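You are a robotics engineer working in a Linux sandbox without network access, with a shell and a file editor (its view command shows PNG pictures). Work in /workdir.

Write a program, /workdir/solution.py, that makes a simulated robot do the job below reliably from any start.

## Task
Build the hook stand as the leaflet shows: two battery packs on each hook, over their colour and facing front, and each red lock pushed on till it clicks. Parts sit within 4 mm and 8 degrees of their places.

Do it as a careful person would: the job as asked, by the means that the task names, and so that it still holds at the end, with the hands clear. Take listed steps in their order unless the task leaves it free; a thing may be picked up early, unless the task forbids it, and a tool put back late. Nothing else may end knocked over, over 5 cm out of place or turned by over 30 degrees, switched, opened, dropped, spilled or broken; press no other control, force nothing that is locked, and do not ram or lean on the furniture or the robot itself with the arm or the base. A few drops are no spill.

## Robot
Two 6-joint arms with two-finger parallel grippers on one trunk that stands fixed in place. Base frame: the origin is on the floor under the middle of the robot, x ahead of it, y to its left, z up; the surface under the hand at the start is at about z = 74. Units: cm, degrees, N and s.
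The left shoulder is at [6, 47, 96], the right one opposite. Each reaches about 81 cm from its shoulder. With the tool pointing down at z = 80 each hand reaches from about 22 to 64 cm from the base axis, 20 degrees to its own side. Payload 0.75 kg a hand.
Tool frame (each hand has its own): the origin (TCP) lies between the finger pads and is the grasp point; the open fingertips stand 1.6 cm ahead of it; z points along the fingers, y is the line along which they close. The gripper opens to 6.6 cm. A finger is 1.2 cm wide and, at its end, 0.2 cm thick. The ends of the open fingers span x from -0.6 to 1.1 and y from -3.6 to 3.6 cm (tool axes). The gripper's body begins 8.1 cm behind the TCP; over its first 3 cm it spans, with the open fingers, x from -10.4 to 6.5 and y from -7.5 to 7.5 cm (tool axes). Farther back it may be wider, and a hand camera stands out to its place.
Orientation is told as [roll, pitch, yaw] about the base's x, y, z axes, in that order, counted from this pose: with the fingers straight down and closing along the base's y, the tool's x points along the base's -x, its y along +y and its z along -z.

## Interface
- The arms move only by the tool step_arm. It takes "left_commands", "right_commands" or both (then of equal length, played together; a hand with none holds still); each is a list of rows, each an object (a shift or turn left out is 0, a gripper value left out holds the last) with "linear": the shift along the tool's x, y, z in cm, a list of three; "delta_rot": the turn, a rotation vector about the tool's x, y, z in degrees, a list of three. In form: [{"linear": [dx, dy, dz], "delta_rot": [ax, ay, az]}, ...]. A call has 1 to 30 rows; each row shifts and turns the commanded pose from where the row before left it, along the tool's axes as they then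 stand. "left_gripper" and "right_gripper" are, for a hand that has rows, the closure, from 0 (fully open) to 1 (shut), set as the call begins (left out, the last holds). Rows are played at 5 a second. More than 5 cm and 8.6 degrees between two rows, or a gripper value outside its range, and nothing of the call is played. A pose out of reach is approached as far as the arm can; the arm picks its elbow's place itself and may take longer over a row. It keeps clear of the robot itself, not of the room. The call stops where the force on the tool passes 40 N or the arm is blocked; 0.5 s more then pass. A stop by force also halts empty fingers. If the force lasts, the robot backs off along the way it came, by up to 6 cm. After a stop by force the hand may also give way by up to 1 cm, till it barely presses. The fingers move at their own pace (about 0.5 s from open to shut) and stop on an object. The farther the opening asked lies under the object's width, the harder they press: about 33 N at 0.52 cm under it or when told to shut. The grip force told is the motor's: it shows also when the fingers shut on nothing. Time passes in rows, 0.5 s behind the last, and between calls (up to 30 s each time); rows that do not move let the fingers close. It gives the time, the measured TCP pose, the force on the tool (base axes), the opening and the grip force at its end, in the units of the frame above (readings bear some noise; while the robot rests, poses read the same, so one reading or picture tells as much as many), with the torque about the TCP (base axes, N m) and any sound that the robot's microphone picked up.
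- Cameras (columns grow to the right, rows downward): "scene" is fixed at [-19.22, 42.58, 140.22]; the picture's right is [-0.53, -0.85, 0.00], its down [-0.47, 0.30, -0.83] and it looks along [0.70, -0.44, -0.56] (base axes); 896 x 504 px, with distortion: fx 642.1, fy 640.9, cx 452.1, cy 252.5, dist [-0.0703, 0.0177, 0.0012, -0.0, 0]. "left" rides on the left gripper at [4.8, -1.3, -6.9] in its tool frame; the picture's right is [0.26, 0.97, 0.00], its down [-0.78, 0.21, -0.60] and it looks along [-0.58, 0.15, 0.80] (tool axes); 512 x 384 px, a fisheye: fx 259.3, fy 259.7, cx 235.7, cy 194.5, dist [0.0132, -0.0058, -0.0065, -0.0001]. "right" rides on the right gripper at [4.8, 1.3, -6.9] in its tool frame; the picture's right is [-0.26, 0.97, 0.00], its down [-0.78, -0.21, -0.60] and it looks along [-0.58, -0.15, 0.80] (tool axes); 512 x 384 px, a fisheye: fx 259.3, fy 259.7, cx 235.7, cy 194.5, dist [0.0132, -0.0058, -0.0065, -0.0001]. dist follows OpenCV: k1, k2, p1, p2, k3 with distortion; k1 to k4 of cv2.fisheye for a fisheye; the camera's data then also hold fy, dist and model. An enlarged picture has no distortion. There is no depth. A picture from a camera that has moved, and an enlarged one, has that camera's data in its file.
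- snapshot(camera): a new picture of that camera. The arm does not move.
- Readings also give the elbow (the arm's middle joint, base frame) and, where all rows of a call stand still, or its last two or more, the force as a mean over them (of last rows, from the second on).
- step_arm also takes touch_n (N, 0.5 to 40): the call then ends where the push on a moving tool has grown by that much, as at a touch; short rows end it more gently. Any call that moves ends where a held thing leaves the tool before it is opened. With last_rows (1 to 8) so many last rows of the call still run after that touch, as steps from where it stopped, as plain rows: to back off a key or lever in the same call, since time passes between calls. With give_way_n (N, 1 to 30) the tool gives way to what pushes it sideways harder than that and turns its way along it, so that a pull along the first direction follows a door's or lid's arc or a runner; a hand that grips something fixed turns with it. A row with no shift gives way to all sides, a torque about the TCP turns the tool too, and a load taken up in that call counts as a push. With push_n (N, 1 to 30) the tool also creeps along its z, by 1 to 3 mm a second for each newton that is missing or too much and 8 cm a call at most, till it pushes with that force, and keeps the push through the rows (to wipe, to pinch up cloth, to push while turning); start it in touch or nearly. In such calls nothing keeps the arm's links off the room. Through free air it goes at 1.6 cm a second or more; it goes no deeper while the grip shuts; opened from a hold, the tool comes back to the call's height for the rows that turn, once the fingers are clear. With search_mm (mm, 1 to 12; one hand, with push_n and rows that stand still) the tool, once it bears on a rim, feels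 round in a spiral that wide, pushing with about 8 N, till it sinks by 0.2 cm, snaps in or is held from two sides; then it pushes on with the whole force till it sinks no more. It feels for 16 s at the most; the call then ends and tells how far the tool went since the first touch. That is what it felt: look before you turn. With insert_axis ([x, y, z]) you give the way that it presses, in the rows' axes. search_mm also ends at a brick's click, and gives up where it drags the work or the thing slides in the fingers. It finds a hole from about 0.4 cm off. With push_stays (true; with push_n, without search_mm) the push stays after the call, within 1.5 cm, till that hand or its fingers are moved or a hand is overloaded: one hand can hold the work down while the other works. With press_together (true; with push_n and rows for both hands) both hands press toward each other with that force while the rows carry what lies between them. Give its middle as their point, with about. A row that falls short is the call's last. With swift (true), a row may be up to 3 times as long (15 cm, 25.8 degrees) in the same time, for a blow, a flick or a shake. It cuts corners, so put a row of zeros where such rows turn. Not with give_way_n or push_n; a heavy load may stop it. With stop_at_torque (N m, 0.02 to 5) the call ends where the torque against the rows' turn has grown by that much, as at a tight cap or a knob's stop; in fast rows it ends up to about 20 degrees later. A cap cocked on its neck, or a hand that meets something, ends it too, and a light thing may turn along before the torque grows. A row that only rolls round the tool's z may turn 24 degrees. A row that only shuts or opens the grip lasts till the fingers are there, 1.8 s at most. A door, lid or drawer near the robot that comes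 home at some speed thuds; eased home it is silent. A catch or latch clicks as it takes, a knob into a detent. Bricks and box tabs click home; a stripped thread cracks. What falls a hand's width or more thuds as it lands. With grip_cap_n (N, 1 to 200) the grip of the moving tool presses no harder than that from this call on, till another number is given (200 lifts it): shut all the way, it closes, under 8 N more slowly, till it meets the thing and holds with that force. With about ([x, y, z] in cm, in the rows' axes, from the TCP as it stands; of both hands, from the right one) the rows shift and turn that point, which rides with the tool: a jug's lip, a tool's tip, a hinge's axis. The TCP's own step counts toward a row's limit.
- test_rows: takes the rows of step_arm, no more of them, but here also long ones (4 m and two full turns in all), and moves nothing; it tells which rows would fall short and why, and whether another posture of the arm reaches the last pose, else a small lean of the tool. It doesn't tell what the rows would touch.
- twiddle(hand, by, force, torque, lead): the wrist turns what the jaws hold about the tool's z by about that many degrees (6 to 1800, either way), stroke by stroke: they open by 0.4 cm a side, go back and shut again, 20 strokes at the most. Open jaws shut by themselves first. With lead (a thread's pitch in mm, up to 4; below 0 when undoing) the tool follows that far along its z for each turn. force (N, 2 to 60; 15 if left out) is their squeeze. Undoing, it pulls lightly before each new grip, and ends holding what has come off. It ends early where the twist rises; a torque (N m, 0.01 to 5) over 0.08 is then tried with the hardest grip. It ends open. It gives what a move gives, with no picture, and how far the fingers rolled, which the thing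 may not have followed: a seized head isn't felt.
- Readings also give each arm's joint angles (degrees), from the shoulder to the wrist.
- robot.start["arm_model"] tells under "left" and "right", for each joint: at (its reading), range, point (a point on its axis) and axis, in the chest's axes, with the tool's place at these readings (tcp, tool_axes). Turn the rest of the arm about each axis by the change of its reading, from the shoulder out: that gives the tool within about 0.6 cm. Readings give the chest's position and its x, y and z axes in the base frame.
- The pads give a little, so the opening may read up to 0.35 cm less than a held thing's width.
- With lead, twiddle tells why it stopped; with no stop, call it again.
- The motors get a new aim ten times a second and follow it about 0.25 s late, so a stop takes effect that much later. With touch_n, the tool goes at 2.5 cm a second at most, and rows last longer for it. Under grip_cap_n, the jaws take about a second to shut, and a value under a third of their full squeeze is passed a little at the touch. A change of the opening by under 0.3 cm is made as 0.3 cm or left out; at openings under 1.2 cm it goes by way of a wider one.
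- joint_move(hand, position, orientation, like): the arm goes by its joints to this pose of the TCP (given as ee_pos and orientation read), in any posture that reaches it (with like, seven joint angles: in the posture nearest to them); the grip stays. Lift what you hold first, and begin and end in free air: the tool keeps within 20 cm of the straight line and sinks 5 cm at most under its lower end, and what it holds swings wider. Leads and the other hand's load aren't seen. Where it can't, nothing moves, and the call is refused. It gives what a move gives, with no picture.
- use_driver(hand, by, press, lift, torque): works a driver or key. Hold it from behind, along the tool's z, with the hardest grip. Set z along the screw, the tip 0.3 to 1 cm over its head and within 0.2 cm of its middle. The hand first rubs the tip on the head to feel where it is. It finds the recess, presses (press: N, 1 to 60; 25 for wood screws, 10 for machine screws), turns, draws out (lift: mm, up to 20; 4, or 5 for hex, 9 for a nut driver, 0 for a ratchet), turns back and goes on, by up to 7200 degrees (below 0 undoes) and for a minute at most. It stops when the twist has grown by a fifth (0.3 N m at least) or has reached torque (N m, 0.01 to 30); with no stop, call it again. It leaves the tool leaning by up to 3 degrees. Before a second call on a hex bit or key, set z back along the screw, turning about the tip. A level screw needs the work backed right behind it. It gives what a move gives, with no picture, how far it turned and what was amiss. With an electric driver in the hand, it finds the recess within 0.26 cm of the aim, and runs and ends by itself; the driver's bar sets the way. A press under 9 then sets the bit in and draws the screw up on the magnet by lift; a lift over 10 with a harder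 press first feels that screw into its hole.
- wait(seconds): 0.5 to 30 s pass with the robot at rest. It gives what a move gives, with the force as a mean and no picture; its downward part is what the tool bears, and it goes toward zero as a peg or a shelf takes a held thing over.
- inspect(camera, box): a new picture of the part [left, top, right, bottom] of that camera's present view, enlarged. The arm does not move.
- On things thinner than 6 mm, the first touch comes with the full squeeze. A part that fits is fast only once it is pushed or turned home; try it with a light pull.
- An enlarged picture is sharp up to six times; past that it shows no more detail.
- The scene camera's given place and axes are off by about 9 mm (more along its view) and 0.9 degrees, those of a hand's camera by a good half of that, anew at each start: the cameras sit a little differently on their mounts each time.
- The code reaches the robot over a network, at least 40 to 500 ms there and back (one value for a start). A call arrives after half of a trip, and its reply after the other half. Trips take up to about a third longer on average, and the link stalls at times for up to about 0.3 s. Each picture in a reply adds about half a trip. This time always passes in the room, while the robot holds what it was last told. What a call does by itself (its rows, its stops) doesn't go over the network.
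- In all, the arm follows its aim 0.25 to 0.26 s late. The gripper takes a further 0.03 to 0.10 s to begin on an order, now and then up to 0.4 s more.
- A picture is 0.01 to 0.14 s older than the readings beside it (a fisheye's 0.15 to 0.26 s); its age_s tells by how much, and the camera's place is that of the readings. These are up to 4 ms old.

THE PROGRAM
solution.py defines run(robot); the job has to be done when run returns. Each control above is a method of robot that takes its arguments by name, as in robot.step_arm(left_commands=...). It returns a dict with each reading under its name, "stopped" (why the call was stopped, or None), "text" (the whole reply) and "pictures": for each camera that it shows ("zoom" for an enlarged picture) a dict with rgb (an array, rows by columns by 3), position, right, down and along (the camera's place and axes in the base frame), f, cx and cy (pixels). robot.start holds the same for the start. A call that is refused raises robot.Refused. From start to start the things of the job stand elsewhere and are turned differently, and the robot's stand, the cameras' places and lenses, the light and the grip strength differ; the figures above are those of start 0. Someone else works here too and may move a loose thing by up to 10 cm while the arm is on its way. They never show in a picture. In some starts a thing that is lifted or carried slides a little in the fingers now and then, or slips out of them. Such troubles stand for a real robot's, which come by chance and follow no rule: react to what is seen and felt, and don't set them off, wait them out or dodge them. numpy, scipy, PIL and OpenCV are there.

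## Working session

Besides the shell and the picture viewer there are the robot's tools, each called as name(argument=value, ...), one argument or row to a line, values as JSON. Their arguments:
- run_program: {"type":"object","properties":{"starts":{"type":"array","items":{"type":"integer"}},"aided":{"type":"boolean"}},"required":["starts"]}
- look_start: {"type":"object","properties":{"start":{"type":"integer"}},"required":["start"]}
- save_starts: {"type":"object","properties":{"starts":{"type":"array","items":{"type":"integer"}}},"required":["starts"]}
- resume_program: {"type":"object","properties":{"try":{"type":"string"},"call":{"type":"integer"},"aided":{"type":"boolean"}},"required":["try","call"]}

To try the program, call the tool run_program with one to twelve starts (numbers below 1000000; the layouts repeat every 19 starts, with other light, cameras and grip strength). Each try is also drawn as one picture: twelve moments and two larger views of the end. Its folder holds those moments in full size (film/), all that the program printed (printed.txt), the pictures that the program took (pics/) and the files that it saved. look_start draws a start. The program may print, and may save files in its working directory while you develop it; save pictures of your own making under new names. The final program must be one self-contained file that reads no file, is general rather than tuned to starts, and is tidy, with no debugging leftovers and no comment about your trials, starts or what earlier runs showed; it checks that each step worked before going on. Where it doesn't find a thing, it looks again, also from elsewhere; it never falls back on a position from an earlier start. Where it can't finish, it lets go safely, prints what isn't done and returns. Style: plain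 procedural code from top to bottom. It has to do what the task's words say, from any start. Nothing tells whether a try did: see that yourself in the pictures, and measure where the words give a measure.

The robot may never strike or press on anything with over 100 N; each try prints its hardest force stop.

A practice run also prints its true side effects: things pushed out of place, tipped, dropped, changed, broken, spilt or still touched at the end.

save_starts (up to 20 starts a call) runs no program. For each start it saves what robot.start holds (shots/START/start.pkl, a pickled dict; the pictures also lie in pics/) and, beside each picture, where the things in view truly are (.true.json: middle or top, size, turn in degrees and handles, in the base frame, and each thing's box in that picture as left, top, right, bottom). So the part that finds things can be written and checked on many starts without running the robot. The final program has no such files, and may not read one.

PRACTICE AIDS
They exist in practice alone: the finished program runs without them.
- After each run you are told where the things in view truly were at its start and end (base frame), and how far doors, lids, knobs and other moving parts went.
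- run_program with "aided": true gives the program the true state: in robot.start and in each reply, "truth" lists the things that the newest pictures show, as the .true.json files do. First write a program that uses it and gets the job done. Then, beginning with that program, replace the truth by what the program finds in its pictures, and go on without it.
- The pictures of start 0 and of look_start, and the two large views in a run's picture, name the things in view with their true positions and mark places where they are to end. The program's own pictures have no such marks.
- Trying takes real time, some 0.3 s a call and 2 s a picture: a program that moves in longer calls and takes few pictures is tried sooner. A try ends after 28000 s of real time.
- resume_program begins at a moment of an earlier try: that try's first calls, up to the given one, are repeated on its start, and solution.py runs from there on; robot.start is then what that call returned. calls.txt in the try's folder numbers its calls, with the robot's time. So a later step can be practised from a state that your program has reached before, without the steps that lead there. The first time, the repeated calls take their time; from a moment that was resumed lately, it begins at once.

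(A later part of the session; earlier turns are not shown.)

```bash
cd /workdir/src; cat a_base.py
```

```text
"""Builds the hook stand: crossbar, four hooks, two rounds of packs, four locks.

The program keeps one estimate (a Kalman filter) of the arms' joint errors, the cameras' mounts and
the poses of all parts, and corrects it by fitting the parts' outlines to enlarged pictures.  Each
part is looked at, picked, passed to the other hand if need be, measured in the fingers, fitted and
checked.  Units are cm and degrees; poses are 4 x 4 matrices; a twist is a turn followed by a shift.
"""
import itertools

import cv2
import numpy as np
from numpy.linalg import inv, norm, solve
from scipy.spatial import ConvexHull
from scipy.spatial.transform import Rotation


# ---------------------------------------------------------------- poses

def pose(at=(0, 0, 0), turn=(0, 0, 0)):
    """The pose (or array of poses) with this origin and this rotation vector."""
    at, turn = np.broadcast_arrays(np.asarray(at, float), np.asarray(turn, float))
    T = np.tile(np.eye(4), at.shape[:-1] + (1, 1))
    if turn.any():
        R = Rotation.from_rotvec(np.radians(turn).reshape(-1, 3)).as_matrix()
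        T[..., :3, :3] = R.reshape(at.shape[:-1] + (3, 3))
    T[..., :3, 3] = at
    return T


def spin(axis, angle):
    """A turn (or array of turns) about the axis 'x', 'y' or 'z'."""
    i, j = {'x': (1, 2), 'y': (2, 0), 'z': (0, 1)}[axis]
    angle = np.radians(angle)
    T = np.tile(np.eye(4), np.shape(angle) + (1, 1))
    T[..., i, i] = T[..., j, j] = np.cos(angle)
    T[..., j, i] = np.sin(angle)
    T[..., i, j] = -np.sin(angle)
    return T


def twist(T):
    turn = Rotation.from_matrix(T[..., :3, :3]).as_rotvec(degrees=True)
    return np.concatenate([turn, T[..., :3, 3]], axis=-1)


def untwist(d):
    return pose(d[..., 3:], d[..., :3])


def adjoint(T):
    """Takes a small twist in the frame T into the frame that T is given in."""
    A = np.kron(np.eye(2), T[:3, :3])
    A[3:, :3] = np.radians(np.cross(T[:3, 3], T[:3, :3].T).T)
    return A


def carry(T, points):
    return points @ np.swapaxes(T[..., :3, :3], -1, -2) + T[..., None, :3, 3]


def unit(v):
    return v / (norm(v, axis=-1, keepdims=True) + 1e-12)


def blend(A, B, step=2.5, angle=5.0):
    """Poses on the straight way from A (left out) to B."""
    d = twist(inv(A) @ B)
    n = int(max(norm(d[3:]) / step, norm(d[:3]) / angle)) + 1
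    return A @ untwist(np.outer(np.arange(1, n + 1) / n, d))


# ---------------------------------------------------------------- the arms

SIDE = {'left': 1, 'right': -1}
OTHER = {'left': 'right', 'right': 'left'}
SHOULDER = np.array([6.0, 47.0, 96.0])
UPPER_ARM, FOREARM, HAND, ELBOW_BEND = 30.58, 30.0, 19.98, 11.25
LOWEST = np.array([-60, -70, 23, -172, 10, -172])
HIGHEST = np.array([100, 68, 160, 172, 112, 172])
REST = np.array([5.0, -25, 120, 0, 70, 0])
TOOL_DOWN = np.diag([-1.0, 1, -1])
FULL_OPENING = 6.6


def arm_frames(hand, q):
    """Shoulder, elbow and tool poses for the six joint angles q (or an array of them)."""
    s = SIDE[hand]
    shoulder = pose(SHOULDER * [1, s, 1]) @ spin('z', -s * q[..., 0]) @ spin('y', q[..., 1] + ELBOW_BEND)
    elbow = shoulder @ pose((0, 0, UPPER_ARM)) @ spin('y', q[..., 2] - ELBOW_BEND)
    wrist = spin('z', -s * q[..., 3]) @ spin('y', q[..., 4]) @ spin('z', -s * q[..., 5])
    return shoulder, elbow, elbow @ pose((0, 0, FOREARM)) @ wrist @ pose((0, 0, HAND))


def forward(hand, q):
    return arm_frames(hand, q)[2]


def inverse(hand, T):
    """Joint angles for the tool pose T; out of reach, the elbow comes out straight."""
    s = SIDE[hand]
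    x, y, z = np.moveaxis(T[..., :3, 3] - HAND * T[..., :3, 2] - SHOULDER * [1, s, 1], -1, 0)
    cosine = (x * x + y * y + z * z - UPPER_ARM ** 2 - FOREARM ** 2) / (2 * UPPER_ARM * FOREARM)
    bend = np.arccos(np.clip(cosine, -1, 1))
    lean = np.arctan2(np.hypot(x, y), z) - np.arctan2(FOREARM * np.sin(bend), UPPER_ARM + FOREARM * np.cos(bend))
    waist = np.arctan2(y, x)
    M = spin('y', -np.degrees(lean + bend)) @ spin('z', -np.degrees(waist)) @ T
    q = [-s * waist, lean, bend, -s * np.arctan2(M[..., 1, 2], M[..., 0, 2]),
         np.arccos(np.clip(M[..., 2, 2], -1, 1)), -s * np.arctan2(M[..., 2, 1], -M[..., 2, 0])]
    return np.degrees(np.stack(q, -1)) + [0, -ELBOW_BEND, ELBOW_BEND, 0, 0, 0]


def screws(hand, q):
    """The tool's twist, in its own frame, for one degree of each joint (a column each)."""
    return twist(inv(forward(hand, q)) @ forward(hand, q + np.eye(6) * 0.01)).T / 0.01


def gravity_torque(hand, q):
    """The arm's own weight on each joint, in N m."""
    _, elbow, tool = arm_frames(hand, q + np.vstack([np.zeros(6), np.eye(6) * 0.01]))
    energy = 0.0981 * (0.75 * elbow[:, 2, 3] + (0.35 * tool @ [0, 0, -HAND, 1] + 0.9 * tool @ [-1.5, 0, -11.5, 1])[:, 2])
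    return (energy[0] - energy[1:]) / np.radians(0.01)


# ---------------------------------------------------------------- shapes, made of convex solids

COLOURS = {
    'vague': (0.4, 0.4, 0.4), 'table': (0.62, 0.50, 0.33), 'board': (0.62, 0.60, 0.52), 'wood': (0.55, 0.40, 0.22),
    'dark': (0.20, 0.21, 0.23), 'black': (0.10, 0.10, 0.10), 'white': (0.72, 0.74, 0.75), 'steel': (0.45, 0.47, 0.52),
    'red': (0.65, 0.12, 0.12), 'teal': (0.15, 0.42, 0.47), 'orange': (0.75, 0.35, 0.12),
    'purple': (0.35, 0.18, 0.52), 'green': (0.28, 0.52, 0.16)}
MATERIALS = list(COLOURS)
VAGUE, TABLE = 0, 1     # these two hide and obstruct, but their edges are not used
MOST_PLANES = 14


def span(half, middle=0.0):
    return middle - half, middle + half


def box(x, y, z):
    return np.array(list(itertools.product(*map(np.atleast_1d, (x, y, z)))), float)


def capped(x, y, z, cx, cy, cz):
    """A box with its top edges chamfered."""
    return np.vstack([box(x, y, (z[0], z[1] - cz)), box((x[0] + cx, x[1] - cx), (y[0] + cy, y[1] - cy), z[1])])


def lathe(rings, sides):
    """A round solid along x, from (x, radius) pairs."""
    a = np.arange(sides) * 2 * np.pi / sides
    return np.vstack([np.c_[np.full(sides, x), r * np.cos(a), r * np.sin(a)] for x, r in rings])


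def make_shape(solids, spacing=0.5):
    """Edges (for outlines), planes (for rays and clearances) and sample points of (material, corners) solids."""
    edges, planes, points = [], [], []
    for k, (_, corners) in enumerate(solids):
        hull = ConvexHull(corners)
        faces, face_of = np.unique(hull.equations.round(6), axis=0, return_inverse=True)
        face_of = face_of.ravel()
        for t, triangle in enumerate(hull.simplices):
            for c, neighbour in enumerate(hull.neighbors[t]):
                n1, n2 = faces[face_of[t], :3], faces[face_of[neighbour], :3]
                if face_of[t] < face_of[neighbour] and n1 @ n2 < 0.99999:
                    a, b = corners[np.delete(triangle, c)]
                    edges.append(np.r_[a, b, n1, n2, k])
                    points.append(np.linspace(a, b, int(norm(b - a) / spacing) + 2))
        if len(faces) > MOST_PLANES:
            normals = np.vstack([lathe([(0, 1)], MOST_PLANES - 2), (1, 0, 0), (-1, 0, 0)])
            faces = np.c_[normals, -(corners @ normals.T).max(0)]
        planes.append(np.resize(faces, (MOST_PLANES, 4)))
        grid = box(*[np.linspace(lo, hi, int((hi - lo) / (2 * spacing)) + 2) for lo, hi in zip(corners.min(0), corners.max(0))])
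        points.append(grid[(grid @ faces[:, :3].T + faces[:, 3]).max(1) < 1e-4])
    edges, points = np.array(edges), np.vstack(points)
    return {'a': edges[:, 0:3], 'b': edges[:, 3:6], 'n1': edges[:, 6:9], 'n2': edges[:, 9:12],
            'solid': edges[:, 12].astype(int), 'planes': np.array(planes),
            'corners': np.array([box(*zip(c.min(0), c.max(0))) for _, c in solids]),
            'material': np.array([MATERIALS.index(m) for m, _ in solids]),
            'points': points[np.unique(np.round(points / (0.6 * spacing)), axis=0, return_index=True)[1]]}


# The gripper, in the tool's frame; a finger's y counts from its pad.
FINGER_SECTIONS = [box((-0.15, 0.86), (0, 0.13), 1.6), box((-1.9, 1.81), (0.49, 2.28), -3.2),
                   box((-2.8, 2.95), (0.55, 2.85), -4.6), box((-3.1, 2.95), (0.6, 2.9), -7.7)]
FINGER_SOLIDS = [(m, np.vstack(FINGER_SECTIONS[k:k + 2])) for k, m in enumerate(('black', 'vague', 'vague'))]
FINGER = {s: make_shape([(m, corners * [1, s, 1]) for m, corners in FINGER_SOLIDS], 0.6) for s in (1, -1)}
PALM = {hand: make_shape([('vague', box((-2.6, 2.2), span(7.6), (-10.8, -7.7))),
                          ('vague', box((2.2, 6.7), span(1.1, -1.5 * s), (-9.9, -7.6))),
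                          ('vague', box((-11.2, -2.6), span(2.7), (-14.6, -9.6))),
                          ('vague', box(span(3.0), span(3.0), (-23, -10.8)))], 0.9) for hand, s in SIDE.items()}
LINK = make_shape([('vague', box(span(3.0), span(3.0), (-2, 29)))], 2.0)
TRUNK = make_shape([('vague', box((-15, 17.5), span(65), (75, 83.5)))]
                   + [('vague', box(span(8, 6), span(8, 47 * s), (83, 99))) for s in (1, -1)], 20)

# The kit.  Its frame lies on the board, x away from the robot; the leaflet gives the order of the colours.
LABELS = {'teal': 11.1, 'orange': 3.7, 'purple': -3.7, 'green': -11.1}
PACK_SLOTS = [(-18.5, 22.3, 'purple'), (-18.5, 39.5, 'orange'), (-7.5, 22.3, 'teal'), (-7.5, 39.5, 'green'),
              (-7.5, 30.9, 'purple'), (3.5, 22.3, 'green'), (3.5, 30.9, 'orange'), (3.5, 39.5, 'teal')]
RACK_PLACES = [-22.2 - 5.8 * k for k in range(4)]
BOARD_TOP = 74.8
BAR_SEAT, NOTCH_FLOOR, PEG_TIP = 14.55, 2.52, -9.0
PEG = pose((0, 0, -1.595), (0, 1.15, 0))      # a hook's peg runs along the -x of this frame
HOLE_MIDDLE, HANG_POINT = 3.38, 3.83


def finger_pair(width):
    return make_shape([(m, (corners + [0, width / 2, 0]) * [1, s, 1]) for s in (1, -1) for m, corners in FINGER_SOLIDS], 5)


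def kit_solids():
    solids = [('table', box((-29.3, 50), (-100, 60), (-4, -0.8))),
              ('board', box((-24.4, 9.45), span(42.95), (-0.8, 0))),
              ('wood', box(span(0.48, 3.5), (-42, -20), (0, 5.45))),
              ('vague', np.vstack([box((12, 25), span(45), -0.8), box((21, 25), span(45), 30)]))]
    for s in (1, -1):
        solids += [('vague', box(span(0.3, x + s * 1.2), span(1.9, y), (0, 2))) for x, y, _ in PACK_SLOTS]
        solids += [('vague', box(span(0.8, -13.5), span(0.2, y + s * 1.15), (0, 0.3))) for y in RACK_PLACES]
        solids += [('vague', box(span(0.25, -20 + s * 0.85), span(1, y), (0, 1))) for y in (12, -12)]
    return solids


def stand_solids():
    solids = [('dark', box((-12.43, 4.5), span(16.98), (0, 0.6)))]
    solids += [(colour, box(span(1.38, -10.67), span(2.98, y), (0.3, 0.61))) for colour, y in LABELS.items()]
    for s in (1, -1):
        post = [box(span(1), (14.6, 16.8), (0.3, BAR_SEAT)), capped(span(0.65), (16.2, 16.8), (12, 16.68), 0, 0.15, 0.22)]
        post += [capped((0.55, 1), (14.6, 16.8), (12, 16.68), 0.15, 0.15, 0.22) * [t, 1, 1] for t in (1, -1)]
        solids += [('dark', corners * [1, s, 1]) for corners in post]
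    return solids


def bar_solids():
    ends = np.r_[-16.1, np.ravel([span(1.32, y) for y in sorted(LABELS.values())]), 16.1].reshape(-1, 2)
    teeth = [('white', capped(span(0.5), y, (2.2, 3.1), 0.18, 0.18, 0.35)) for y in ends]
    return [('white', box(span(0.5), span(16.1), (0, NOTCH_FLOOR)))] + teeth


def hook_solids():
    y = span(1.2)
    peg = carry(PEG, lathe([(PEG_TIP, 0.11), (PEG_TIP + 0.25, 0.203), (-0.7, 0.203)], 12))
    return [('steel', corners) for corners in (box((-0.88, -0.55), y, (-2.29, 0.1)), box((0.53, 0.81), y, (-1.9, 0.1)),
                                               box((-0.88, 0.81), y, (0, 0.28)), peg)]


def pack_solids(colour):
    x = span(0.125)
    card = [box(x, span(2.8), (-4.75, 2.88)), box(x, span(2.8), (4.11, 4.75))]
    card += [np.vstack([box(x, (1.32, 2.8), 2.88), box(x, (0, 2.8), 4.11)]) * [1, s, 1] for s in (1, -1)]
    return [(colour, corners) for corners in card] + [('vague', box(span(0.85), span(2.25), (-4.3, 1.3)))]


def lock_solids():
    return [('red', lathe([(-1, 0.72), (-0.82, 0.9), (0.9, 0.9), (1, 0.8)], 20))]


def scenery(bodies):
    """The solids of (name, shape, pose) bodies as one table."""
    corners = np.vstack([carry(T, shape['corners']) for _, shape, T in bodies])
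    return {'planes': np.vstack([shape['planes'] @ inv(T) for _, shape, T in bodies]),
            'low': corners.min(1), 'high': corners.max(1),
            'material': np.concatenate([shape['material'] for _, shape, _ in bodies]),
            'owner': np.concatenate([[name] * len(shape['planes']) for name, shape, _ in bodies])}


def cast(scene, eye, rays, skip=None):
    """For the rays eye + t * ray: t at the first hit and the solid hit (-1: none); skip is a solid for each ray."""
    rays = np.where(np.abs(rays) < 1e-9, 1e-9, rays)
    t0, t1 = (scene['low'] - eye) / rays[:, None], (scene['high'] - eye) / rays[:, None]
    near = np.maximum(np.minimum(t0, t1).max(2), 0) < np.maximum(t0, t1).min(2)
    if skip is not None:
        near[np.arange(len(rays)), skip] = False
    r, s = np.nonzero(near)
    slope = np.einsum('npk,nk->np', scene['planes'][s, :, :3], rays[r])
    t = -(scene['planes'] @ np.r_[eye, 1])[s] / np.where(slope == 0, 1e-12, slope)
    enter, leave = np.where(slope < 0, t, -np.inf).max(1), np.where(slope < 0, np.inf, t).min(1)
    hits = np.full(near.shape, np.inf)
    hits[r, s] = np.where((enter > 0) & (enter < leave), enter, np.inf)
    first = hits.min(1)
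    return first, np.where(np.isfinite(first), hits.argmin(1), -1)


def clearance(scene, points, margin=0.0, most=2.0):
    """For each set of points (sets x points x 3), its least distance from the scenery, less the points' margins."""
    least = np.full(len(points), most)
    margin = np.broadcast_to(margin, points.shape[1])
    far = most + margin.max()
    low, high = points.min(1)[:, None] - far, points.max(1)[:, None] + far
    near = ((low < scene['high']) & (high > scene['low'])).all(2)
    for s in np.nonzero(near.any(0))[0]:
        sets = np.nonzero(near[:, s])[0]
        inside = True
        for k in range(3):
            inside = inside & (np.abs(points[sets, :, k] - (scene['low'][s, k] + scene['high'][s, k]) / 2)
                               < far + (scene['high'][s, k] - scene['low'][s, k]) / 2)
        i, j = np.nonzero(inside)
        gaps = (scene['planes'][s, :, :3] @ points[sets[i], j].T + scene['planes'][s, :, 3:]).max(0)
        np.minimum.at(least, sets[i], gaps - margin[j])
    return least
```

```bash
cd /workdir/src; cat b_vision.py
```

```text
# ---------------------------------------------------------------- the estimate
#
# w['nodes'] is a tree of frames.  Each node has six errors in the filter, whose covariance is w['P']:
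# for an arm its joints' zero errors, for a camera or a thing a twist in its own frame.

def tool_reading(reply, hand):
    T = pose(reply[hand + '_ee_pos'])
    T[:3, :3] = Rotation.from_euler('xyz', reply[hand + '_orientation'], degrees=True).as_matrix() @ TOOL_DOWN
    return T


def camera_reading(picture):
    T = pose(picture['position'])
    T[:3, :3] = Rotation.from_matrix(np.c_[picture['right'], picture['down'], picture['along']]).as_matrix()
    return T


def take_readings(w, reply):
    w['heard'] += str(reply.get('heard', ''))
    for hand in SIDE:
        arm = w['nodes'][hand]
        arm['tool'] = tool_reading(reply, hand)
        arm['width'] = reply[hand + '_gripper_width']
        before = arm.get('q')
        arm['q'] = np.delete(reply[hand + '_joint angles'], 2)
        if before is not None:
            travel = np.minimum(np.abs(arm['q'] - before).sum() / 60, 1)
            w['P'][arm['slot'], arm['slot']] += travel * np.diag([0.04, 0.04, 0.04, 0.08, 0.08, 0.08]) ** 2
        exact = inverse(hand, arm['tool'])
        if np.abs(exact - arm['q']).max() < 0.4:
            arm['q'] = exact


def add_node(w, name, spread, **fields):
    n = len(w['P'])
    w['P'] = np.pad(w['P'], (0, 6))
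    w['P'][n:, n:] = np.diag(np.square(spread))
    w['nodes'][name] = dict(fields, slot=slice(n, n + 6))


def frame(w, name):
    """A node's pose in the base frame, and how that pose's twist (in base axes) follows from the filter's errors."""
    if name is None:
        return np.eye(4), np.zeros((6, len(w['P'])))
    node = w['nodes'][name]
    T, J = frame(w, node['parent'])
    if name in SIDE:
        T = forward(name, node['q'] + node['zero']) @ inv(forward(name, node['q'])) @ node['tool']
        J[:, node['slot']] = adjoint(T) @ screws(name, node['q'] + node['zero'])
    else:
        T = T @ node['T']
        J[:, node['slot']] = adjoint(T)
    return T, J


def where(w, name, seen_from=None):
    return inv(frame(w, seen_from)[0]) @ frame(w, name)[0]


def relative(w, name, seen_from):
    """The pose of a node in another's frame, and how its twist (in its own axes) follows from the filter's errors."""
    (A, JA), (B, JB) = frame(w, seen_from), frame(w, name)
    return inv(A) @ B, adjoint(inv(B)) @ (JB - JA)


def correct(w, H, information, pull):
    """Kalman update by a measurement of H @ errors, given as its information matrix and vector."""
    gain = w['P'] @ H.T @ inv(np.eye(len(H)) + information @ H @ w['P'] @ H.T)
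    errors = gain @ pull
    w['P'] -= gain @ information @ H @ w['P']
    w['P'] = (w['P'] + w['P'].T) / 2
    for name, node in w['nodes'].items():
        if name in SIDE:
            node['zero'] = node['zero'] + errors[node['slot']]
        else:
            node['T'] = node['T'] @ untwist(errors[node['slot']])


def covariance(node, spread, about):
    """Of a thing that moves by this spread in its parent's axes, turning about a point of its own."""
    A = adjoint(pose(about) @ inv(pose(-node['T'][:3, 3]) @ node['T']))
    return A @ np.diag(np.square(spread)) @ A.T


def loosen(w, name, spread, about=(0, 0, 0)):
    node = w['nodes'][name]
    w['P'][node['slot'], node['slot']] += covariance(node, spread, about)


def mishap(w, name):
    """The covariance of a thing's pose after a slide in the fingers or a nudge."""
    node = w['nodes'][name]
    if node['parent'] in SIDE:
        return covariance(node, (3, 9, 3, 0.5, 0.05, 0.5), w['nodes'][node['parent']]['grasp']['point'])
    spread = {'kit': (1, 1, 5, 0.6, 0.6, 0.05), 'stand': (1, 1, 0.3, 0.05, 0.2, 0.6), 'crossbar': (3, 3, 3, 0.1, 0.4, 0.4)}
    return covariance(node, spread.get(node['parent'], (3, 3, 5, 0.5, 0.1, 0.1)), (0, 0, 0))


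def attach(w, name, parent):
    """From now on the thing moves with another parent."""
    node = w['nodes'][name]
    T, H = relative(w, name, parent)
    F = np.eye(len(w['P']))
    F[node['slot']] = H
    w['P'] = F @ w['P'] @ F.T
    node.update(parent=parent, T=T)


def put(w, name, parent, T, spread):
    """Forgets what was known of a thing's pose and sets it anew."""
    node = w['nodes'][name]
    w['P'][node['slot']] = 0
    w['P'][:, node['slot']] = 0
    node.update(parent=parent, T=T)
    loosen(w, name, spread)


def gripper_bodies(hand, T, width):
    return [(hand, FINGER[s], T @ pose((0, s * width / 2, 0))) for s in (1, -1)] + [(hand, PALM[hand], T)]


def arm_bodies(w, hand):
    arm = w['nodes'][hand]
    shoulder, elbow, _ = arm_frames(hand, arm['q'] + arm['zero'])
    return gripper_bodies(hand, where(w, hand), arm['width']) + [(hand, LINK, shoulder), (hand, LINK, elbow)]


def thing_bodies(w, leave_out=()):
    return [(name, node['shape'], where(w, name)) for name, node in w['nodes'].items()
            if 'shape' in node and not node.get('lost') and name not in leave_out]


# ---------------------------------------------------------------- fitting outlines to pictures

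def tint(rgb):
    """Two colour ratios and the (played down) brightness, all as logarithms."""
    log = np.log(rgb + np.float32(0.04))
    return np.stack([log[..., 0] - log[..., 1], log[..., 2] - log[..., 1], 0.35 * log.mean(-1)], -1)


TINTS = tint(np.array(list(COLOURS.values())))


def project(picture, points):
    return points[..., :2] / np.maximum(points[..., 2:], 1e-3) * picture['f'] + picture['centre']


def pixels(image, at):
    at = at.astype(np.float32)
    return cv2.remap(image, at[..., 0], at[..., 1], cv2.INTER_LINEAR, borderMode=cv2.BORDER_REPLICATE)


def outline(picture, camera, scene, body, spacing):
    """Points on the visible silhouette of a body, with outward normals (camera frame) and expected contrast."""
    name, shape, T = body
    M = inv(camera) @ T
    a, b = carry(M, shape['a']), carry(M, shape['b'])
    n1, n2 = shape['n1'] @ M[:3, :3].T, shape['n2'] @ M[:3, :3].T
    good = ((n1 * a).sum(1) * (n2 * a).sum(1) < 0) & (shape['material'][shape['solid']] > TABLE)
    (height, width), f, (cx, cy) = picture['image'].shape[:2], picture['f'], picture['centre']
    start, end = np.zeros(len(a)), np.ones(len(a))
    for border in ((f, 0, cx - 4), (-f, 0, width - 5 - cx), (0, f, cy - 4), (0, -f, height - 5 - cy)):
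        da, db = a @ border, b @ border
        crossing = da / np.where(da == db, 1e-9, da - db)
        good &= (da > 0) | (db > 0)
        start = np.where(da < 0, np.maximum(start, crossing), start)
        end = np.where(db < 0, np.minimum(end, crossing), end)
    edge = np.nonzero(good & (end > start))[0]
    a, b = (a + start[:, None] * (b - a))[edge], (a + end[:, None] * (b - a))[edge]
    lengths = norm(project(picture, a) - project(picture, b), axis=1)
    total = np.floor(np.cumsum(lengths) / np.clip(lengths.sum() / 45, 5, spacing) + 0.5).astype(int)
    count = np.diff(total, prepend=0)
    k = np.repeat(np.arange(len(edge)), count)
    if not len(k):
        return None
    a, b, edge = a[k], b[k], edge[k]
    u = (np.arange(len(k)) - (total - count)[k] + 0.5) / count[k]
    X = a + (u * a[:, 2] / (u * a[:, 2] + (1 - u) * b[:, 2]))[:, None] * (b - a)
    N = unit(np.cross(a, b))
    N *= np.sign((N * (n1 + n2)[edge]).sum(1))[:, None]
    beside = X + np.maximum(1.5 * X[:, 2:] / f, 0.04) * N
    own = (scene['owner'] == name).argmax() + shape['solid'][edge]
    t, hit = cast(scene, camera[:3, 3], np.vstack([X, beside]) @ camera[:3, :3].T, np.r_[own, own])
    gap = (t.reshape(2, -1) - 1) * norm(X, axis=1)
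    material, behind = scene['material'][own], np.where(hit < 0, VAGUE, scene['material'][hit])[len(X):]
    keep = (gap[0] > -0.03) & (gap[1] > -0.3) & (behind != material)
    if not keep.any():
        return None
    contrast = unit(TINTS[material] - TINTS[behind]) * (behind != VAGUE)[:, None]
    return X[keep], N[keep], contrast[keep]


def edges_near(picture, X, N, contrast, reach):
    """Along each outline point's normal: the distances (pixels) and merits of the five best edges within reach."""
    stride = 1 + reach // 45
    image = picture['image'] if stride == 1 else cv2.GaussianBlur(picture['image'], (0, 0), 0.7 * stride)
    at, normal = project(picture, X), unit(N[:, :2]) * stride
    d = np.arange(-(reach // stride) - 3, reach // stride + 4)
    line = at[:, None] + d[:, None] * normal[:, None]
    profile = np.mean([pixels(image, line + s * (normal[:, None, ::-1] * [1, -1])) for s in (-3, -1, 1, 3)], 0)
    inside, outside = (profile[:, :-4] + profile[:, 1:-3]) / 2, (profile[:, 3:-1] + profile[:, 4:]) / 2
    step = norm((inside - outside) @ np.float32([[1, 0, 0.2], [-1, -1, 0.2], [0, 1, 0.2]]), axis=2)
    before, here, after = step[:, :-2], step[:, 1:-1], step[:, 2:]
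    peak = (here > before) & (here >= after)
    distance = d[3:-3] + peak * 0.5 * (before - after) / np.minimum(before + after - 2 * here, -1e-9)
    change = (tint(inside) - tint(outside))[:, 1:-1]
    strength = (change ** 2).sum(2)
    agreement = np.where(contrast.any(1)[:, None], (unit(change) * contrast[:, None]).sum(2), 0.5)
    merit = peak * strength / (strength + 0.05 ** 2) * np.clip(0.4 + 0.8 * agreement, 0.1, 1)
    best = np.argsort(-merit, 1)[:, :5]
    return stride * np.take_along_axis(distance, best, 1), np.take_along_axis(merit, best, 1)


def fit(picture, camera, group, others, prior, start=np.zeros(6), search=3.0):
    """Moves a rigid group of bodies, within the prior (a covariance in the first one's frame), onto the picture's edges.

    Returns the twist found, the information that the edges give on it, the number of outline points and the
    share of them that lie on an edge; or None if too little of the group is in view.
    """
    T = group[0][2]
    moved, root = untwist(start), np.linalg.cholesky(prior + 1e-8 * np.eye(6))
    random = np.random.default_rng(0)
    reach = None
    for _ in range(6):
        bodies = [(name, shape, T @ moved @ inv(T) @ B) for name, shape, B in group]
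        scene = scenery(bodies + others)
        found = [o for o in (outline(picture, camera, scene, body, picture['spacing']) for body in bodies) if o]
        if sum(len(o[0]) for o in found) < 8:
            return None
        X, N, contrast = map(np.vstack, zip(*found))
        M = inv(T @ moved) @ camera
        gradient = (N * (picture['f'] / X[:, 2] / norm(N[:, :2], axis=1))[:, None]) @ M[:3, :3].T
        J = np.c_[np.radians(np.cross(carry(M, X), gradient)), gradient]
        W = J @ root
        first = reach is None
        reach = int(np.clip(search * np.percentile(norm(W, axis=1), 80) + 4 if first else reach / 2.5, 5, 160))
        distance, merit = edges_near(picture, X, N, contrast, reach)
        so_far = solve(root, twist(moved))
        x = random.normal(size=(min(reach ** 2 // 4, 300), 6)) * (search / 3 if first else min(reach / np.median(norm(W, axis=1)) / 4, 1))
        x[0] = 0
        for blur in np.geomspace(max(reach / 5, 1.5), 1.2, 4 if reach < 8 else 12):
            miss = distance - (x @ W.T)[..., None]
            match = merit * np.exp(-0.5 * (miss / blur) ** 2)
            total = match.sum(2) + 0.15
            best = np.argsort(((x + so_far) ** 2).sum(1) * 1.5 - np.log(total).sum(1))[:max(len(x) // 2, 3)]
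            x, miss, match, total = x[best], miss[best], match[best], total[best]
            weight, pull = match.sum(2) / total / (3 * blur ** 2), (match * miss).sum(2) / total / (3 * blur ** 2)
            x = x + solve((W.T * weight[:, None]) @ W + np.eye(6), (pull @ W - x - so_far)[..., None])[..., 0]
        moved = moved @ untwist(root @ x[0])
        if reach == 5 and np.abs(W @ x[0]).max() < 2.5:
            break
    return {'twist': twist(moved), 'information': (J.T * weight[0]) @ J, 'points': len(X),
            'support': (match[0].sum(1) / total[0]).mean() / 0.87}


def measure(w, picture, names, least_support=0.55, suspect=False):
    """Fits the named things, as one rigid group, to the picture, and corrects the estimate if they are there.

    A suspect thing that fits badly is also tried as if it had slid or been nudged.
    """
    camera = picture['camera']
    bodies = thing_bodies(w) + arm_bodies(w, 'left') + arm_bodies(w, 'right')
    if names[0] in SIDE:
        group = [(names[0], finger_pair(w['nodes'][names[0]]['width']), where(w, names[0]))]
    else:
        group = [body for name in names for body in bodies if body[0] == name]
    _, H = relative(w, names[0], camera)
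    radius = np.clip(np.ptp(group[0][1]['points'], axis=0).max() / 2, 1, 25)
    floor = np.diag(np.repeat([np.degrees(0.03 / radius), 0.03], 3) ** 2) * len(names) ** 0.5
    prior = H @ w['P'] @ H.T + floor
    others = [body for body in bodies if body[0] not in names]
    result = fit(picture, where(w, camera), group, others, prior)
    if suspect and result and result['points'] > 12:
        surprise = result['twist'] @ solve(prior, result['twist'])
        if result['support'] < 0.9 or surprise > 12:
            slack, slot = mishap(w, names[0]), w['nodes'][names[0]]['slot']
            best, needed = None, max(result['support'] + (0.1 if surprise < 12 else -0.02), 0.68)
            starts = np.random.default_rng(0).multivariate_normal(np.zeros(6), slack, 12 if needed < 0.88 else 0)
            for start in [result['twist'], *starts]:
                moved = fit(picture, where(w, camera), group, others, prior + slack, start, 1.5)
                if moved and moved['support'] > needed and moved['points'] > 0.6 * result['points']:
                    best, needed = moved, moved['support'] + 0.02
                    if needed > 0.92:
                        break
            if best:
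                w['P'][slot, slot] += slack
                result, prior = dict(best, jumped=True), prior + slack
    if result and result['support'] >= least_support:
        information = result['information']
        floor = floor + np.diag(np.repeat(0.06 * norm(result['twist'].reshape(2, 3), axis=1), 3) ** 2)
        soften = inv(np.eye(6) + information @ floor)
        correct(w, H, soften @ information, soften @ (information + inv(prior)) @ result['twist'])
    return result


def lens_pixels(lens, points):
    """Where points (camera frame) lie in a camera's plain picture."""
    off_axis = norm(points[:, :2], axis=1, keepdims=True)
    angle = np.arctan2(off_axis, points[:, 2:])
    if lens['model'] != 'fisheye':
        angle = np.tan(np.minimum(angle, 1.0))
    return unit(points[:, :2]) * angle * (1 + lens['dist'][0] * angle ** 2) * lens['f'] + [lens['cx'], lens['cy']]


def take_picture(w, eye, points=None):
    """An enlarged picture of these points (base frame), or of all that the camera sees."""
    camera = eye + ' camera'
    lens = w['nodes'][camera]['lens']
    size = np.array(lens['rgb'].shape[1::-1])
    low, high = (np.zeros(2), size) if eye == 'scene' else (np.array([40, 0]), np.array([430, 330]))
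    if points is not None:
        points = carry(inv(where(w, camera)), points)
        at = np.clip(lens_pixels(lens, points), low, high)
        margin = 6 + lens['f'] / norm(points, axis=1).mean()
        middle, half = (at.min(0) + at.max(0)) / 2, max(np.ptp(at, axis=0).max() / 2 + margin, 45)
        low, high = np.maximum(middle - half, low), np.minimum(middle + half, high)
    zoom = w['robot'].inspect(camera=eye, box=[int(v) for v in (*low, *high)])['pictures']['zoom']
    return {'camera': camera, 'f': zoom['f'], 'centre': np.array([zoom['cx'], zoom['cy']]) - 0.25,
            'image': cv2.GaussianBlur(zoom['rgb'].astype(np.float32) / 255, (0, 0), 0.8),
            'spacing': 7 if points is None else 10}


def observe(w, picture, first=()):
    """Corrects the estimate by all things in the picture; returns each one's support."""
    def doubt(name):
        T, H = relative(w, name, picture['camera'])
        return np.sqrt(np.trace((H @ w['P'] @ H.T)[3:, 3:])) / norm(T[:3, 3]) * picture['f']

    things = [body[0] for body in thing_bodies(w)]
    if doubt('stand') > 6:
        resting = [name for name in things if w['nodes'][name]['parent'] not in SIDE and name != 'stand']
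        measure(w, picture, ['stand'] + resting, 0.45)
    support = {}
    for name in sorted(things, key=lambda n: (n not in ('stand', 'kit'), n in first)):
        result = measure(w, picture, [name], suspect=name in first or name == 'stand')
        if result:
            support[name] = result['support']
    return support
```

```bash
cd /workdir/src; cat c_motion.py
```

```text
# ---------------------------------------------------------------- moving

SAG = np.array([0, 0.16, 0.15, 0.64, 0.28, 0])          # degrees that a joint gives per N m of weight
DEAD_BAND = np.array([0.3, 0.19, 0.19, 0.05, 0.03, 0.3])  # degrees that it trails by friction, plus 0.07 per N m


class Setback(Exception):
    """A step did not work; the caller looks at how things stand and goes on from there."""


def joints(w, hand):
    return w['nodes'][hand]['q'] + w['nodes'][hand]['zero']


def held_by(w, hand):
    return next((name for name, node in w['nodes'].items() if node['parent'] == hand and 'shape' in node), None)


def reset_aim(w, hand):
    """Sets the motors' aim, which a stop leaves unknown, to where the arm is."""
    arm = w['nodes'][hand]
    q = arm['q'] - SAG * gravity_torque(hand, arm['q'])
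    arm.update(aim=forward(hand, q), push=np.zeros(6), drift=np.zeros(6))
    angles = Rotation.from_matrix(arm['aim'][:3, :3] @ TOOL_DOWN).as_euler('xyz', degrees=True)
    try:
        take_readings(w, w['robot'].joint_move(hand=hand, position=arm['aim'][:3, 3].tolist(),
                                               orientation=angles.tolist(), like=np.insert(q, 2, 0).tolist()))
    except w['robot'].Refused:
        pass


def send_rows(w, hand, rows, **options):
    for k in range(0, len(rows), 30):
        reply = w['robot'].step_arm(**{hand + '_commands': rows[k:k + 30]}, **options)
        take_readings(w, reply)
        if reply['stopped']:
            reset_aim(w, hand)
            raise Setback('the %s arm stopped: %s' % (hand, reply['stopped']))
    return reply


def play(w, hand, path, still=3, free=True, extra=0.0, pace=4.8, **options):
    """Leads the arm through these true joint angles, aiming off for weight and friction."""
    arm = w['nodes'][hand]
    rows, at = [], arm['q']
    for q in path:
        wanted = q - arm['zero']
        weight = gravity_torque(hand, wanted)
        moves = np.abs(wanted - at) > 0.04
        arm['push'] = np.where(moves, np.sign(wanted - at), 0.5 * arm['push'])
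        at = np.where(moves, wanted, at)
        aim = wanted - SAG * weight - arm['drift'] + arm['push'] * (DEAD_BAND + 0.07 * np.abs(weight)) + extra
        for T in blend(arm['aim'], forward(hand, aim), pace, 1.73 * pace):
            d = twist(inv(arm['aim']) @ T)
            rows.append({'linear': d[3:].tolist(), 'delta_rot': d[:3].tolist()})
            arm['aim'] = T
    reply = send_rows(w, hand, rows + [{}] * still, **options)
    if free:
        arm['drift'] = np.clip(arm['drift'] + 0.5 * (arm['q'] - at), -2, 2)
    return reply


def reachable(q, margin=0.0):
    return ((q > LOWEST + margin) & (q < HIGHEST - margin)).all(-1)


def go_straight(w, hand, T, step=2.0, **options):
    path = inverse(hand, blend(where(w, hand), T, step))
    if not reachable(path, -4).all() or np.abs(np.diff(np.vstack([joints(w, hand), path]), axis=0)).max() > 40:
        raise Setback('the %s arm cannot go straight there' % hand)
    return play(w, hand, path, **options)


def settle(w, hand, T, within=0.09, tries=3, **options):
    """Goes straight to the tool pose T and corrects what is left; returns how far off the tool ends."""
    for _ in range(tries):
        go_straight(w, hand, T, **options)
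        off = twist(inv(T) @ where(w, hand))
        if norm(off[3:]) < within and norm(off[:3]) < 5 * within:
            break
    return norm(off[3:])


def set_grip(w, hand, opening, force=200):
    closure = float(np.clip(1 - opening / FULL_OPENING, 0, 1))
    rows = [{}] * (3 if force == 200 else 7)
    return send_rows(w, hand, rows, **{hand + '_gripper': closure, 'grip_cap_n': force})


def hand_points(hand, width):
    """Sample points of a gripper in its tool frame, and the room that each should keep."""
    points = np.vstack([carry(T, shape['points']) for _, shape, T in gripper_bodies(hand, np.eye(4), width)])
    return points, np.interp(points[:, 2], (-8, -3, 1.6), (0.6, 0.3, 0))


def arm_room(hand, q, points, margin, scene):
    """The clearance of the hand (given by its points) and the forearm in each of the postures q."""
    _, elbow, tool = arm_frames(hand, q)
    return np.minimum(clearance(scene, carry(tool, points), margin), clearance(scene, carry(elbow, LINK['points']), 0.8))


def obstacles(w, hand, leave_out=()):
    return scenery(thing_bodies(w, leave_out) + arm_bodies(w, OTHER[hand]) + [('trunk', TRUNK, np.eye(4))])


def joint_line(hand, a, b):
    """Postures from a (left out) to b, spaced for one row each."""
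    tools = forward(hand, np.linspace(a, b, 9))
    d = twist(inv(tools[:-1]) @ tools[1:])
    n = int(8 * max(norm(d[:, 3:], axis=1).max() / 3.5, norm(d[:, :3], axis=1).max() / 7)) + 1
    return np.linspace(a, b, n + 1)[1:]


def find_way(w, hand, goal):
    """Postures that lead the arm, and what it holds, to the goal posture without touching anything."""
    load = held_by(w, hand)
    points, margin = hand_points(hand, w['nodes'][hand]['width'])
    if load:
        cargo = carry(w['nodes'][load]['T'], w['nodes'][load]['shape']['points'])
        points, margin = np.vstack([points, cargo]), np.r_[margin, np.zeros(len(cargo))]
    scene = obstacles(w, hand, [load])
    ends = np.array([joints(w, hand), goal])
    end_room, end_places = arm_room(hand, ends, points, margin, scene), forward(hand, ends)[:, :3, 3]

    def is_clear(a, b):
        q = np.linspace(a, b, 2 * len(joint_line(hand, a, b)) + 1)
        away = norm(forward(hand, q)[:, None, :3, 3] - end_places, axis=2)
        needed = np.minimum((np.minimum(end_room, 1.0) - 0.25 + 0.15 * away).min(1), 1.3)
        return all((arm_room(hand, q[k::4], points, margin, scene) >= needed[k::4]).all() for k in range(min(4, len(q))))

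    if is_clear(*ends):
        return joint_line(hand, *ends)
    random = np.random.default_rng(0)
    trees = [[[ends[0]]], [[ends[1]]]]
    for trial in range(300):
        side, size = trial % 2, min(4 + trial * 0.6, 35)
        branch = trees[side][random.integers(len(trees[side])) if trial > 60 else 0]
        jump = random.normal(size=6) * [0.5, 0.5, 0.7, 1, 0.7, 1] - [0, 0.8, 0, 0, 0, 0]
        q = np.clip(branch[-1] + size * jump + random.uniform(0, 0.4) * (ends[1 - side] - branch[-1]), LOWEST, HIGHEST)
        if is_clear(branch[-1], q):
            trees[side].append(branch + [q])
            for other in [trees[1 - side][0]] + trees[1 - side][1:][-3:]:
                if is_clear(q, other[-1]):
                    stops = (branch + [q] + other[::-1])[::1 - 2 * side]
                    return np.vstack([np.vstack([joint_line(hand, a, b), b]) for a, b in zip(stops, stops[1:])])
    raise Setback('the %s arm finds no free way' % hand)


def travel(w, hand, goal, **options):
    """Moves the arm to a posture or tool pose through free air."""
    q = inverse(hand, goal) if goal.ndim == 2 else goal
    if not reachable(q, -4):
        raise Setback('the %s arm cannot reach there' % hand)
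    play(w, hand, find_way(w, hand, q), still=4, **options)


def rest(w, hand):
    if np.abs(joints(w, hand) - REST).max() > 8:
        travel(w, hand, REST)


# ---------------------------------------------------------------- choosing grasps

DOWN = pose(turn=(0, 180, 0))
BACK_OFF = 4.5
PASS_COST = 5.0


def pinches(points, turns, depth, width, cost, risk=0):
    """Grasps (tool poses in the part's frame) that pinch each point, in each turn, so deep behind the fingertips."""
    turns = np.reshape(turns, (-1, 4, 4))
    return [{'tool': pose(point) @ turn @ roll @ pose((0.08 * depth - 0.35, 0, depth - 1.6)), 'point': np.array(point, float),
             'width': width, 'cost': cost(point), 'risk': risk}
            for point in points for turn in turns for roll in spin('z', (0, 180))]


def grasps_for(kind):
    """Ways to hold a part; the cost says how unfit a way is for putting the part in its place, the risk how insecure."""
    around = np.arange(0, 360, 15)
    sideways = spin('x', np.arange(-75, 76, 15)) @ spin('z', 90) @ DOWN
    if kind == 'bar':
        level = spin('z', around) @ spin('x', 90) @ spin('y', -90) @ DOWN
        return (pinches([(0, y, 1.35) for y in (0, 7.4, -7.4)], sideways, 0.3, 1.0, lambda p: 0.2 * abs(p[1]))
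                + pinches([(0, y, 1.55) for y in (0, 7.4, -7.4)], level, 0.35, 3.1, lambda p: 0.2 * abs(p[1])))
    if kind == 'pack':
        edges = [(0, 0, z) for z in (3.4, 1.7, 0, -1.7, -3.4)]
        askew = spin('z', (-14, -8, 8, 14))[:, None] @ spin('y', (-80, -70, -60, -50)) @ DOWN
        return (pinches(edges, spin('y', around) @ DOWN, 0.6, 5.6, lambda p: 0.15 * (3.4 - p[2]))
                + pinches(edges[:3], askew, 1.1, 5.5, lambda p: 2, 4)
                + pinches([(0, y, 2.8) for y in (1.8, -1.8)], sideways, 0.3, 0.26, lambda p: 2))
    round_about = spin('x', np.arange(0, 360, 22.5))[:, None] @ spin('y', np.arange(-72, 73, 12)) @ DOWN
    if kind == 'hook':
        return pinches(carry(PEG, box((-2.6, -4.2, -5.8, -7.4), 0, 0)), round_about, 0.7, 0.4, lambda p: 0.6 * (-2.6 - p[0]))
    ends = spin('x', np.arange(0, 360, 22.5)) @ spin('z', 90) @ DOWN
    return pinches([(-0.1, 0, 0)], round_about, 0.4, 1.8, lambda p: 0) + pinches([(0, 0, 0)], ends, 0.3, 2.0, lambda p: 0)


def opening_for(grasp):
    return min(grasp['width'] + 1.7, FULL_OPENING)


def backed_off(tool, distances=BACK_OFF):
    return tool @ pose(np.multiply.outer(distances, (0, 0, -1)))


def make_kind(solids, kind, symmetries):
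    shape = make_shape(solids)
    scene, grasps = scenery([(kind, shape, np.eye(4))]), []
    clouds = {}
    for grasp in grasps_for(kind):
        if grasp['width'] not in clouds:
            clouds[grasp['width']] = hand_points('left', opening_for(grasp))[0]
        if clearance(scene, carry(backed_off(grasp['tool'], np.array([0, 2.0])), clouds[grasp['width']]), most=0.5).min() > 0.35:
            grasps.append(grasp)
    return {'name': kind, 'grasps': grasps, 'symmetries': symmetries}


def strain(q):
    """How awkward a posture is; infinite beyond the joints' limits."""
    beyond = np.maximum([-30, -40, 48, -140, 32, -140] - q, q - [80, 55, 140, 140, 92, 140]).clip(0) / [30, 30, 20, 30, 18, 30]
    return np.where(reachable(q, 1.0), (beyond ** 2).sum(-1), np.inf)


def postures(hand, tools, way):
    """For tool poses in the part's frame: the postures along the part's way, and backing off from its end."""
    tools = tools[..., None, :, :]
    return inverse(hand, np.concatenate([way @ tools, backed_off(way[-1] @ tools, np.array([2, BACK_OFF]))], -3))


def reach_cost(hand, tools, way):
    q = postures(hand, tools, way)
    camera_up = (way[-1] @ tools)[..., 2, :3] @ [-0.58, 0, 0.8]
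    return np.where(np.ptp(q, axis=-2).max(-1) < 50, strain(q).max(-1), np.inf) + 1.5 * (camera_up + 1)


def room_cost(hand, grasp, way, scene):
    """Grows as the open hand's clearance along the way shrinks; infinite if it would touch something."""
    q = postures(hand, grasp['tool'], way)
    points, margin = hand_points(hand, opening_for(grasp))
    if carry(forward(hand, q[len(way) - 1]), points)[:, 2].min() < BOARD_TOP - 1.5:
        return np.inf
    room = arm_room(hand, q, points, margin, scene).min()
    if room < 0.03 and (room < -0.3 or arm_room(hand, q, points, margin / 2, scene).min() < 0.03):
        return np.inf
    return max(0.7 - room, 0) * 3 + max(-room, 0) * 15


def turned(grasp, symmetry):
    """The same hold on the part after the part's frame is renamed by one of its symmetries."""
    return dict(grasp, tool=symmetry @ grasp['tool'], point=symmetry[:3, :3] @ grasp['point'] + symmetry[:3, 3],
                symmetry=symmetry)


def tools_of(grasps):
    return np.array([grasp['tool'] for grasp in grasps])


def workable(hand, grasps, way, scene, most, extra=0.0):
    """Up to so many (cost, grasp) pairs with which the hand can take the part along the way, cheapest first."""
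    costs = reach_cost(hand, tools_of(grasps), way) + [grasp['risk'] for grasp in grasps] + extra
    found = []
    for k in np.argsort(costs)[:np.isfinite(costs).sum()]:
        cost = costs[k] + room_cost(hand, grasps[k], way, scene)
        if np.isfinite(cost):
            found.append((cost, grasps[k]))
            if len(found) == most:
                break
    return sorted(found, key=lambda pair: pair[0])


def passing_costs(giver, grasp, grasps):
    """For each of the grasps: how tight it is for the other hand to take it while the giver holds the part."""
    tools = tools_of(grasps)
    apart = np.degrees(np.arccos(np.clip(tools[:, :3, 2] @ grasp['tool'][:3, 2], -1, 1)))
    room = np.where(apart > 55, 2.0, 0)
    scene = scenery([body for width in (grasp['width'], opening_for(grasp)) for body in gripper_bodies(giver, grasp['tool'], width)])
    for width in {g['width'] for g in grasps}:
        same = np.nonzero((room > 0) & [g['width'] == width for g in grasps])[0]
        for opening in (opening_for({'width': width}), width):
            points, margin = hand_points(OTHER[giver], opening)
            for k in range(0, len(same), 100):
                some = same[k:k + 100]
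                room[some] = np.minimum(room[some], clearance(scene, carry(tools[some], points), 1.5 * margin))
    return np.where(room > 0.28, 1.5 / room.clip(0.28, 1.5) - 1 + (np.maximum(90 - apart, 0) / 30) ** 2, np.inf)


def meeting(w, name, holds, scene):
    """The cost and the part's pose for passing it between two (hand, grasp) holds."""
    turns = pose(turn=Rotation.random(1500, 0).as_rotvec(degrees=True))
    middle = np.mean([grasp['point'] for _, grasp in holds], axis=0)
    places = carry(where(w, 'kit'), box((-24, -17), (-12, 0, 12), (11, 19, 27)))
    parts = (pose(places)[:, None] @ turns @ pose(-middle)).reshape(-1, 4, 4)
    costs = 0.06 * (parts[:, 2, :3] @ middle + parts[:, 2, 3] - BOARD_TOP)
    for hand, grasp in holds:
        q = inverse(hand, parts @ grasp['tool'])
        costs = costs + strain(q) + 0.5 * ((parts @ grasp['tool'])[:, 2, :3] @ [-0.58, 0, 0.8] + 1)
        parts, costs = parts[np.isfinite(costs)], costs[np.isfinite(costs)]
    for k in np.argsort(costs)[:150]:
        room = [clearance(scene, carry(parts[k:k + 1], w['nodes'][name]['shape']['points']), most=3.0)[0] - 1]
        links = []
        for hand, grasp in holds:
            q = postures(hand, grasp['tool'], parts[k:k + 1])
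            fine = np.isfinite(strain(q)).all() and np.ptp(q, axis=0).max() < 30
            room.append(arm_room(hand, q, *hand_points(hand, opening_for(grasp)), scene).min() if fine else 0)
            links.append(arm_frames(hand, q[0])[1])
        room.append(clearance(scenery([('arm', LINK, links[0])]), carry(links[1], LINK['points'])[None], 5)[0])
        if min(room) > 1.5:
            return costs[k], parts[k]
    return np.inf, None


def lifting_way(w, name):
    return pose(np.outer((3.2, 1.6, 0), (0, 0, 1))) @ where(w, name)


def plan(w, name, way, most_passes=3):
    """The cheapest chain of holds that takes the part to the end of its way.

    A chain is a list of (hand, grasp, pose of the part when that hand takes it); None if there is none.
    """
    node, kind = w['nodes'][name], w['nodes'][name]['kind']
    scene = scenery(thing_bodies(w, [name]) + [('trunk', TRUNK, np.eye(4))])
    if node['parent'] in SIDE:
        firsts = {node['parent']: [(0, dict(w['nodes'][node['parent']]['grasp'], tool=inv(node['T'])))]}
    else:
        firsts = {hand: workable(hand, kind['grasps'], lifting_way(w, name), scene, 150) for hand in SIDE}
    best = (np.inf, None)
    for hand, options in firsts.items():
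        options = [(cost + grasp['cost'], turned(grasp, s)) for cost, grasp in options for s in kind['symmetries']]
        if options:
            costs, grasps = zip(*options)
            for cost, grasp in workable(hand, grasps, way, scene, 5, np.array(costs))[:1]:
                if cost < best[0]:
                    best = cost, [(hand, turned(grasp, inv(grasp['symmetry'])), None)]
    chains = [(cost, [(hand, grasp, None)]) for hand, options in firsts.items() for cost, grasp in options[:60]]
    lasts = {}
    for passes in range(1, most_passes + 1):
        if best[0] < PASS_COST * passes + 3:
            break
        finished, longer = [], []
        for cost, chain in chains:
            giver, taker = chain[-1][0], OTHER[chain[-1][0]]
            if taker not in lasts:
                fitting = workable(taker, kind['grasps'], way, scene, 60, np.array([g['cost'] for g in kind['grasps']]))
                lasts[taker] = [(c, turned(grasp, inv(s))) for s in kind['symmetries'] for c, grasp in fitting]
            if lasts[taker]:
                ends, grasps = zip(*lasts[taker])
                total = cost + PASS_COST + np.array(ends) + passing_costs(giver, chain[-1][1], grasps)
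                finished += [(total[k], chain, grasps[k]) for k in np.argsort(total)[:3] if np.isfinite(total[k])]
        for cost, chain, grasp in sorted(finished, key=lambda entry: entry[0])[:12]:
            chain = chain + [(OTHER[chain[-1][0]], grasp, None)]
            for k in range(1, len(chain)):
                if cost < best[0]:
                    extra, part = meeting(w, name, [hold[:2] for hold in chain[k - 1:k + 1]], scene)
                    cost, chain[k] = cost + extra - 1, (*chain[k][:2], part)
            if cost < best[0]:
                best = cost, chain
        if best[0] < PASS_COST * (passes + 1) + 3 or passes == most_passes:
            break
        random = np.random.default_rng(passes)
        for cost, chain in sorted(chains, key=lambda entry: entry[0] + random.uniform(0, 2))[:6]:
            total = cost + PASS_COST + passing_costs(chain[-1][0], chain[-1][1], kind['grasps']) + [g['risk'] for g in kind['grasps']]
            longer += [(total[k], chain + [(OTHER[chain[-1][0]], kind['grasps'][k], None)])
                       for k in np.argsort(total + random.uniform(0, 2, len(total)))[:15] if np.isfinite(total[k])]
        chains = longer
    return best
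```

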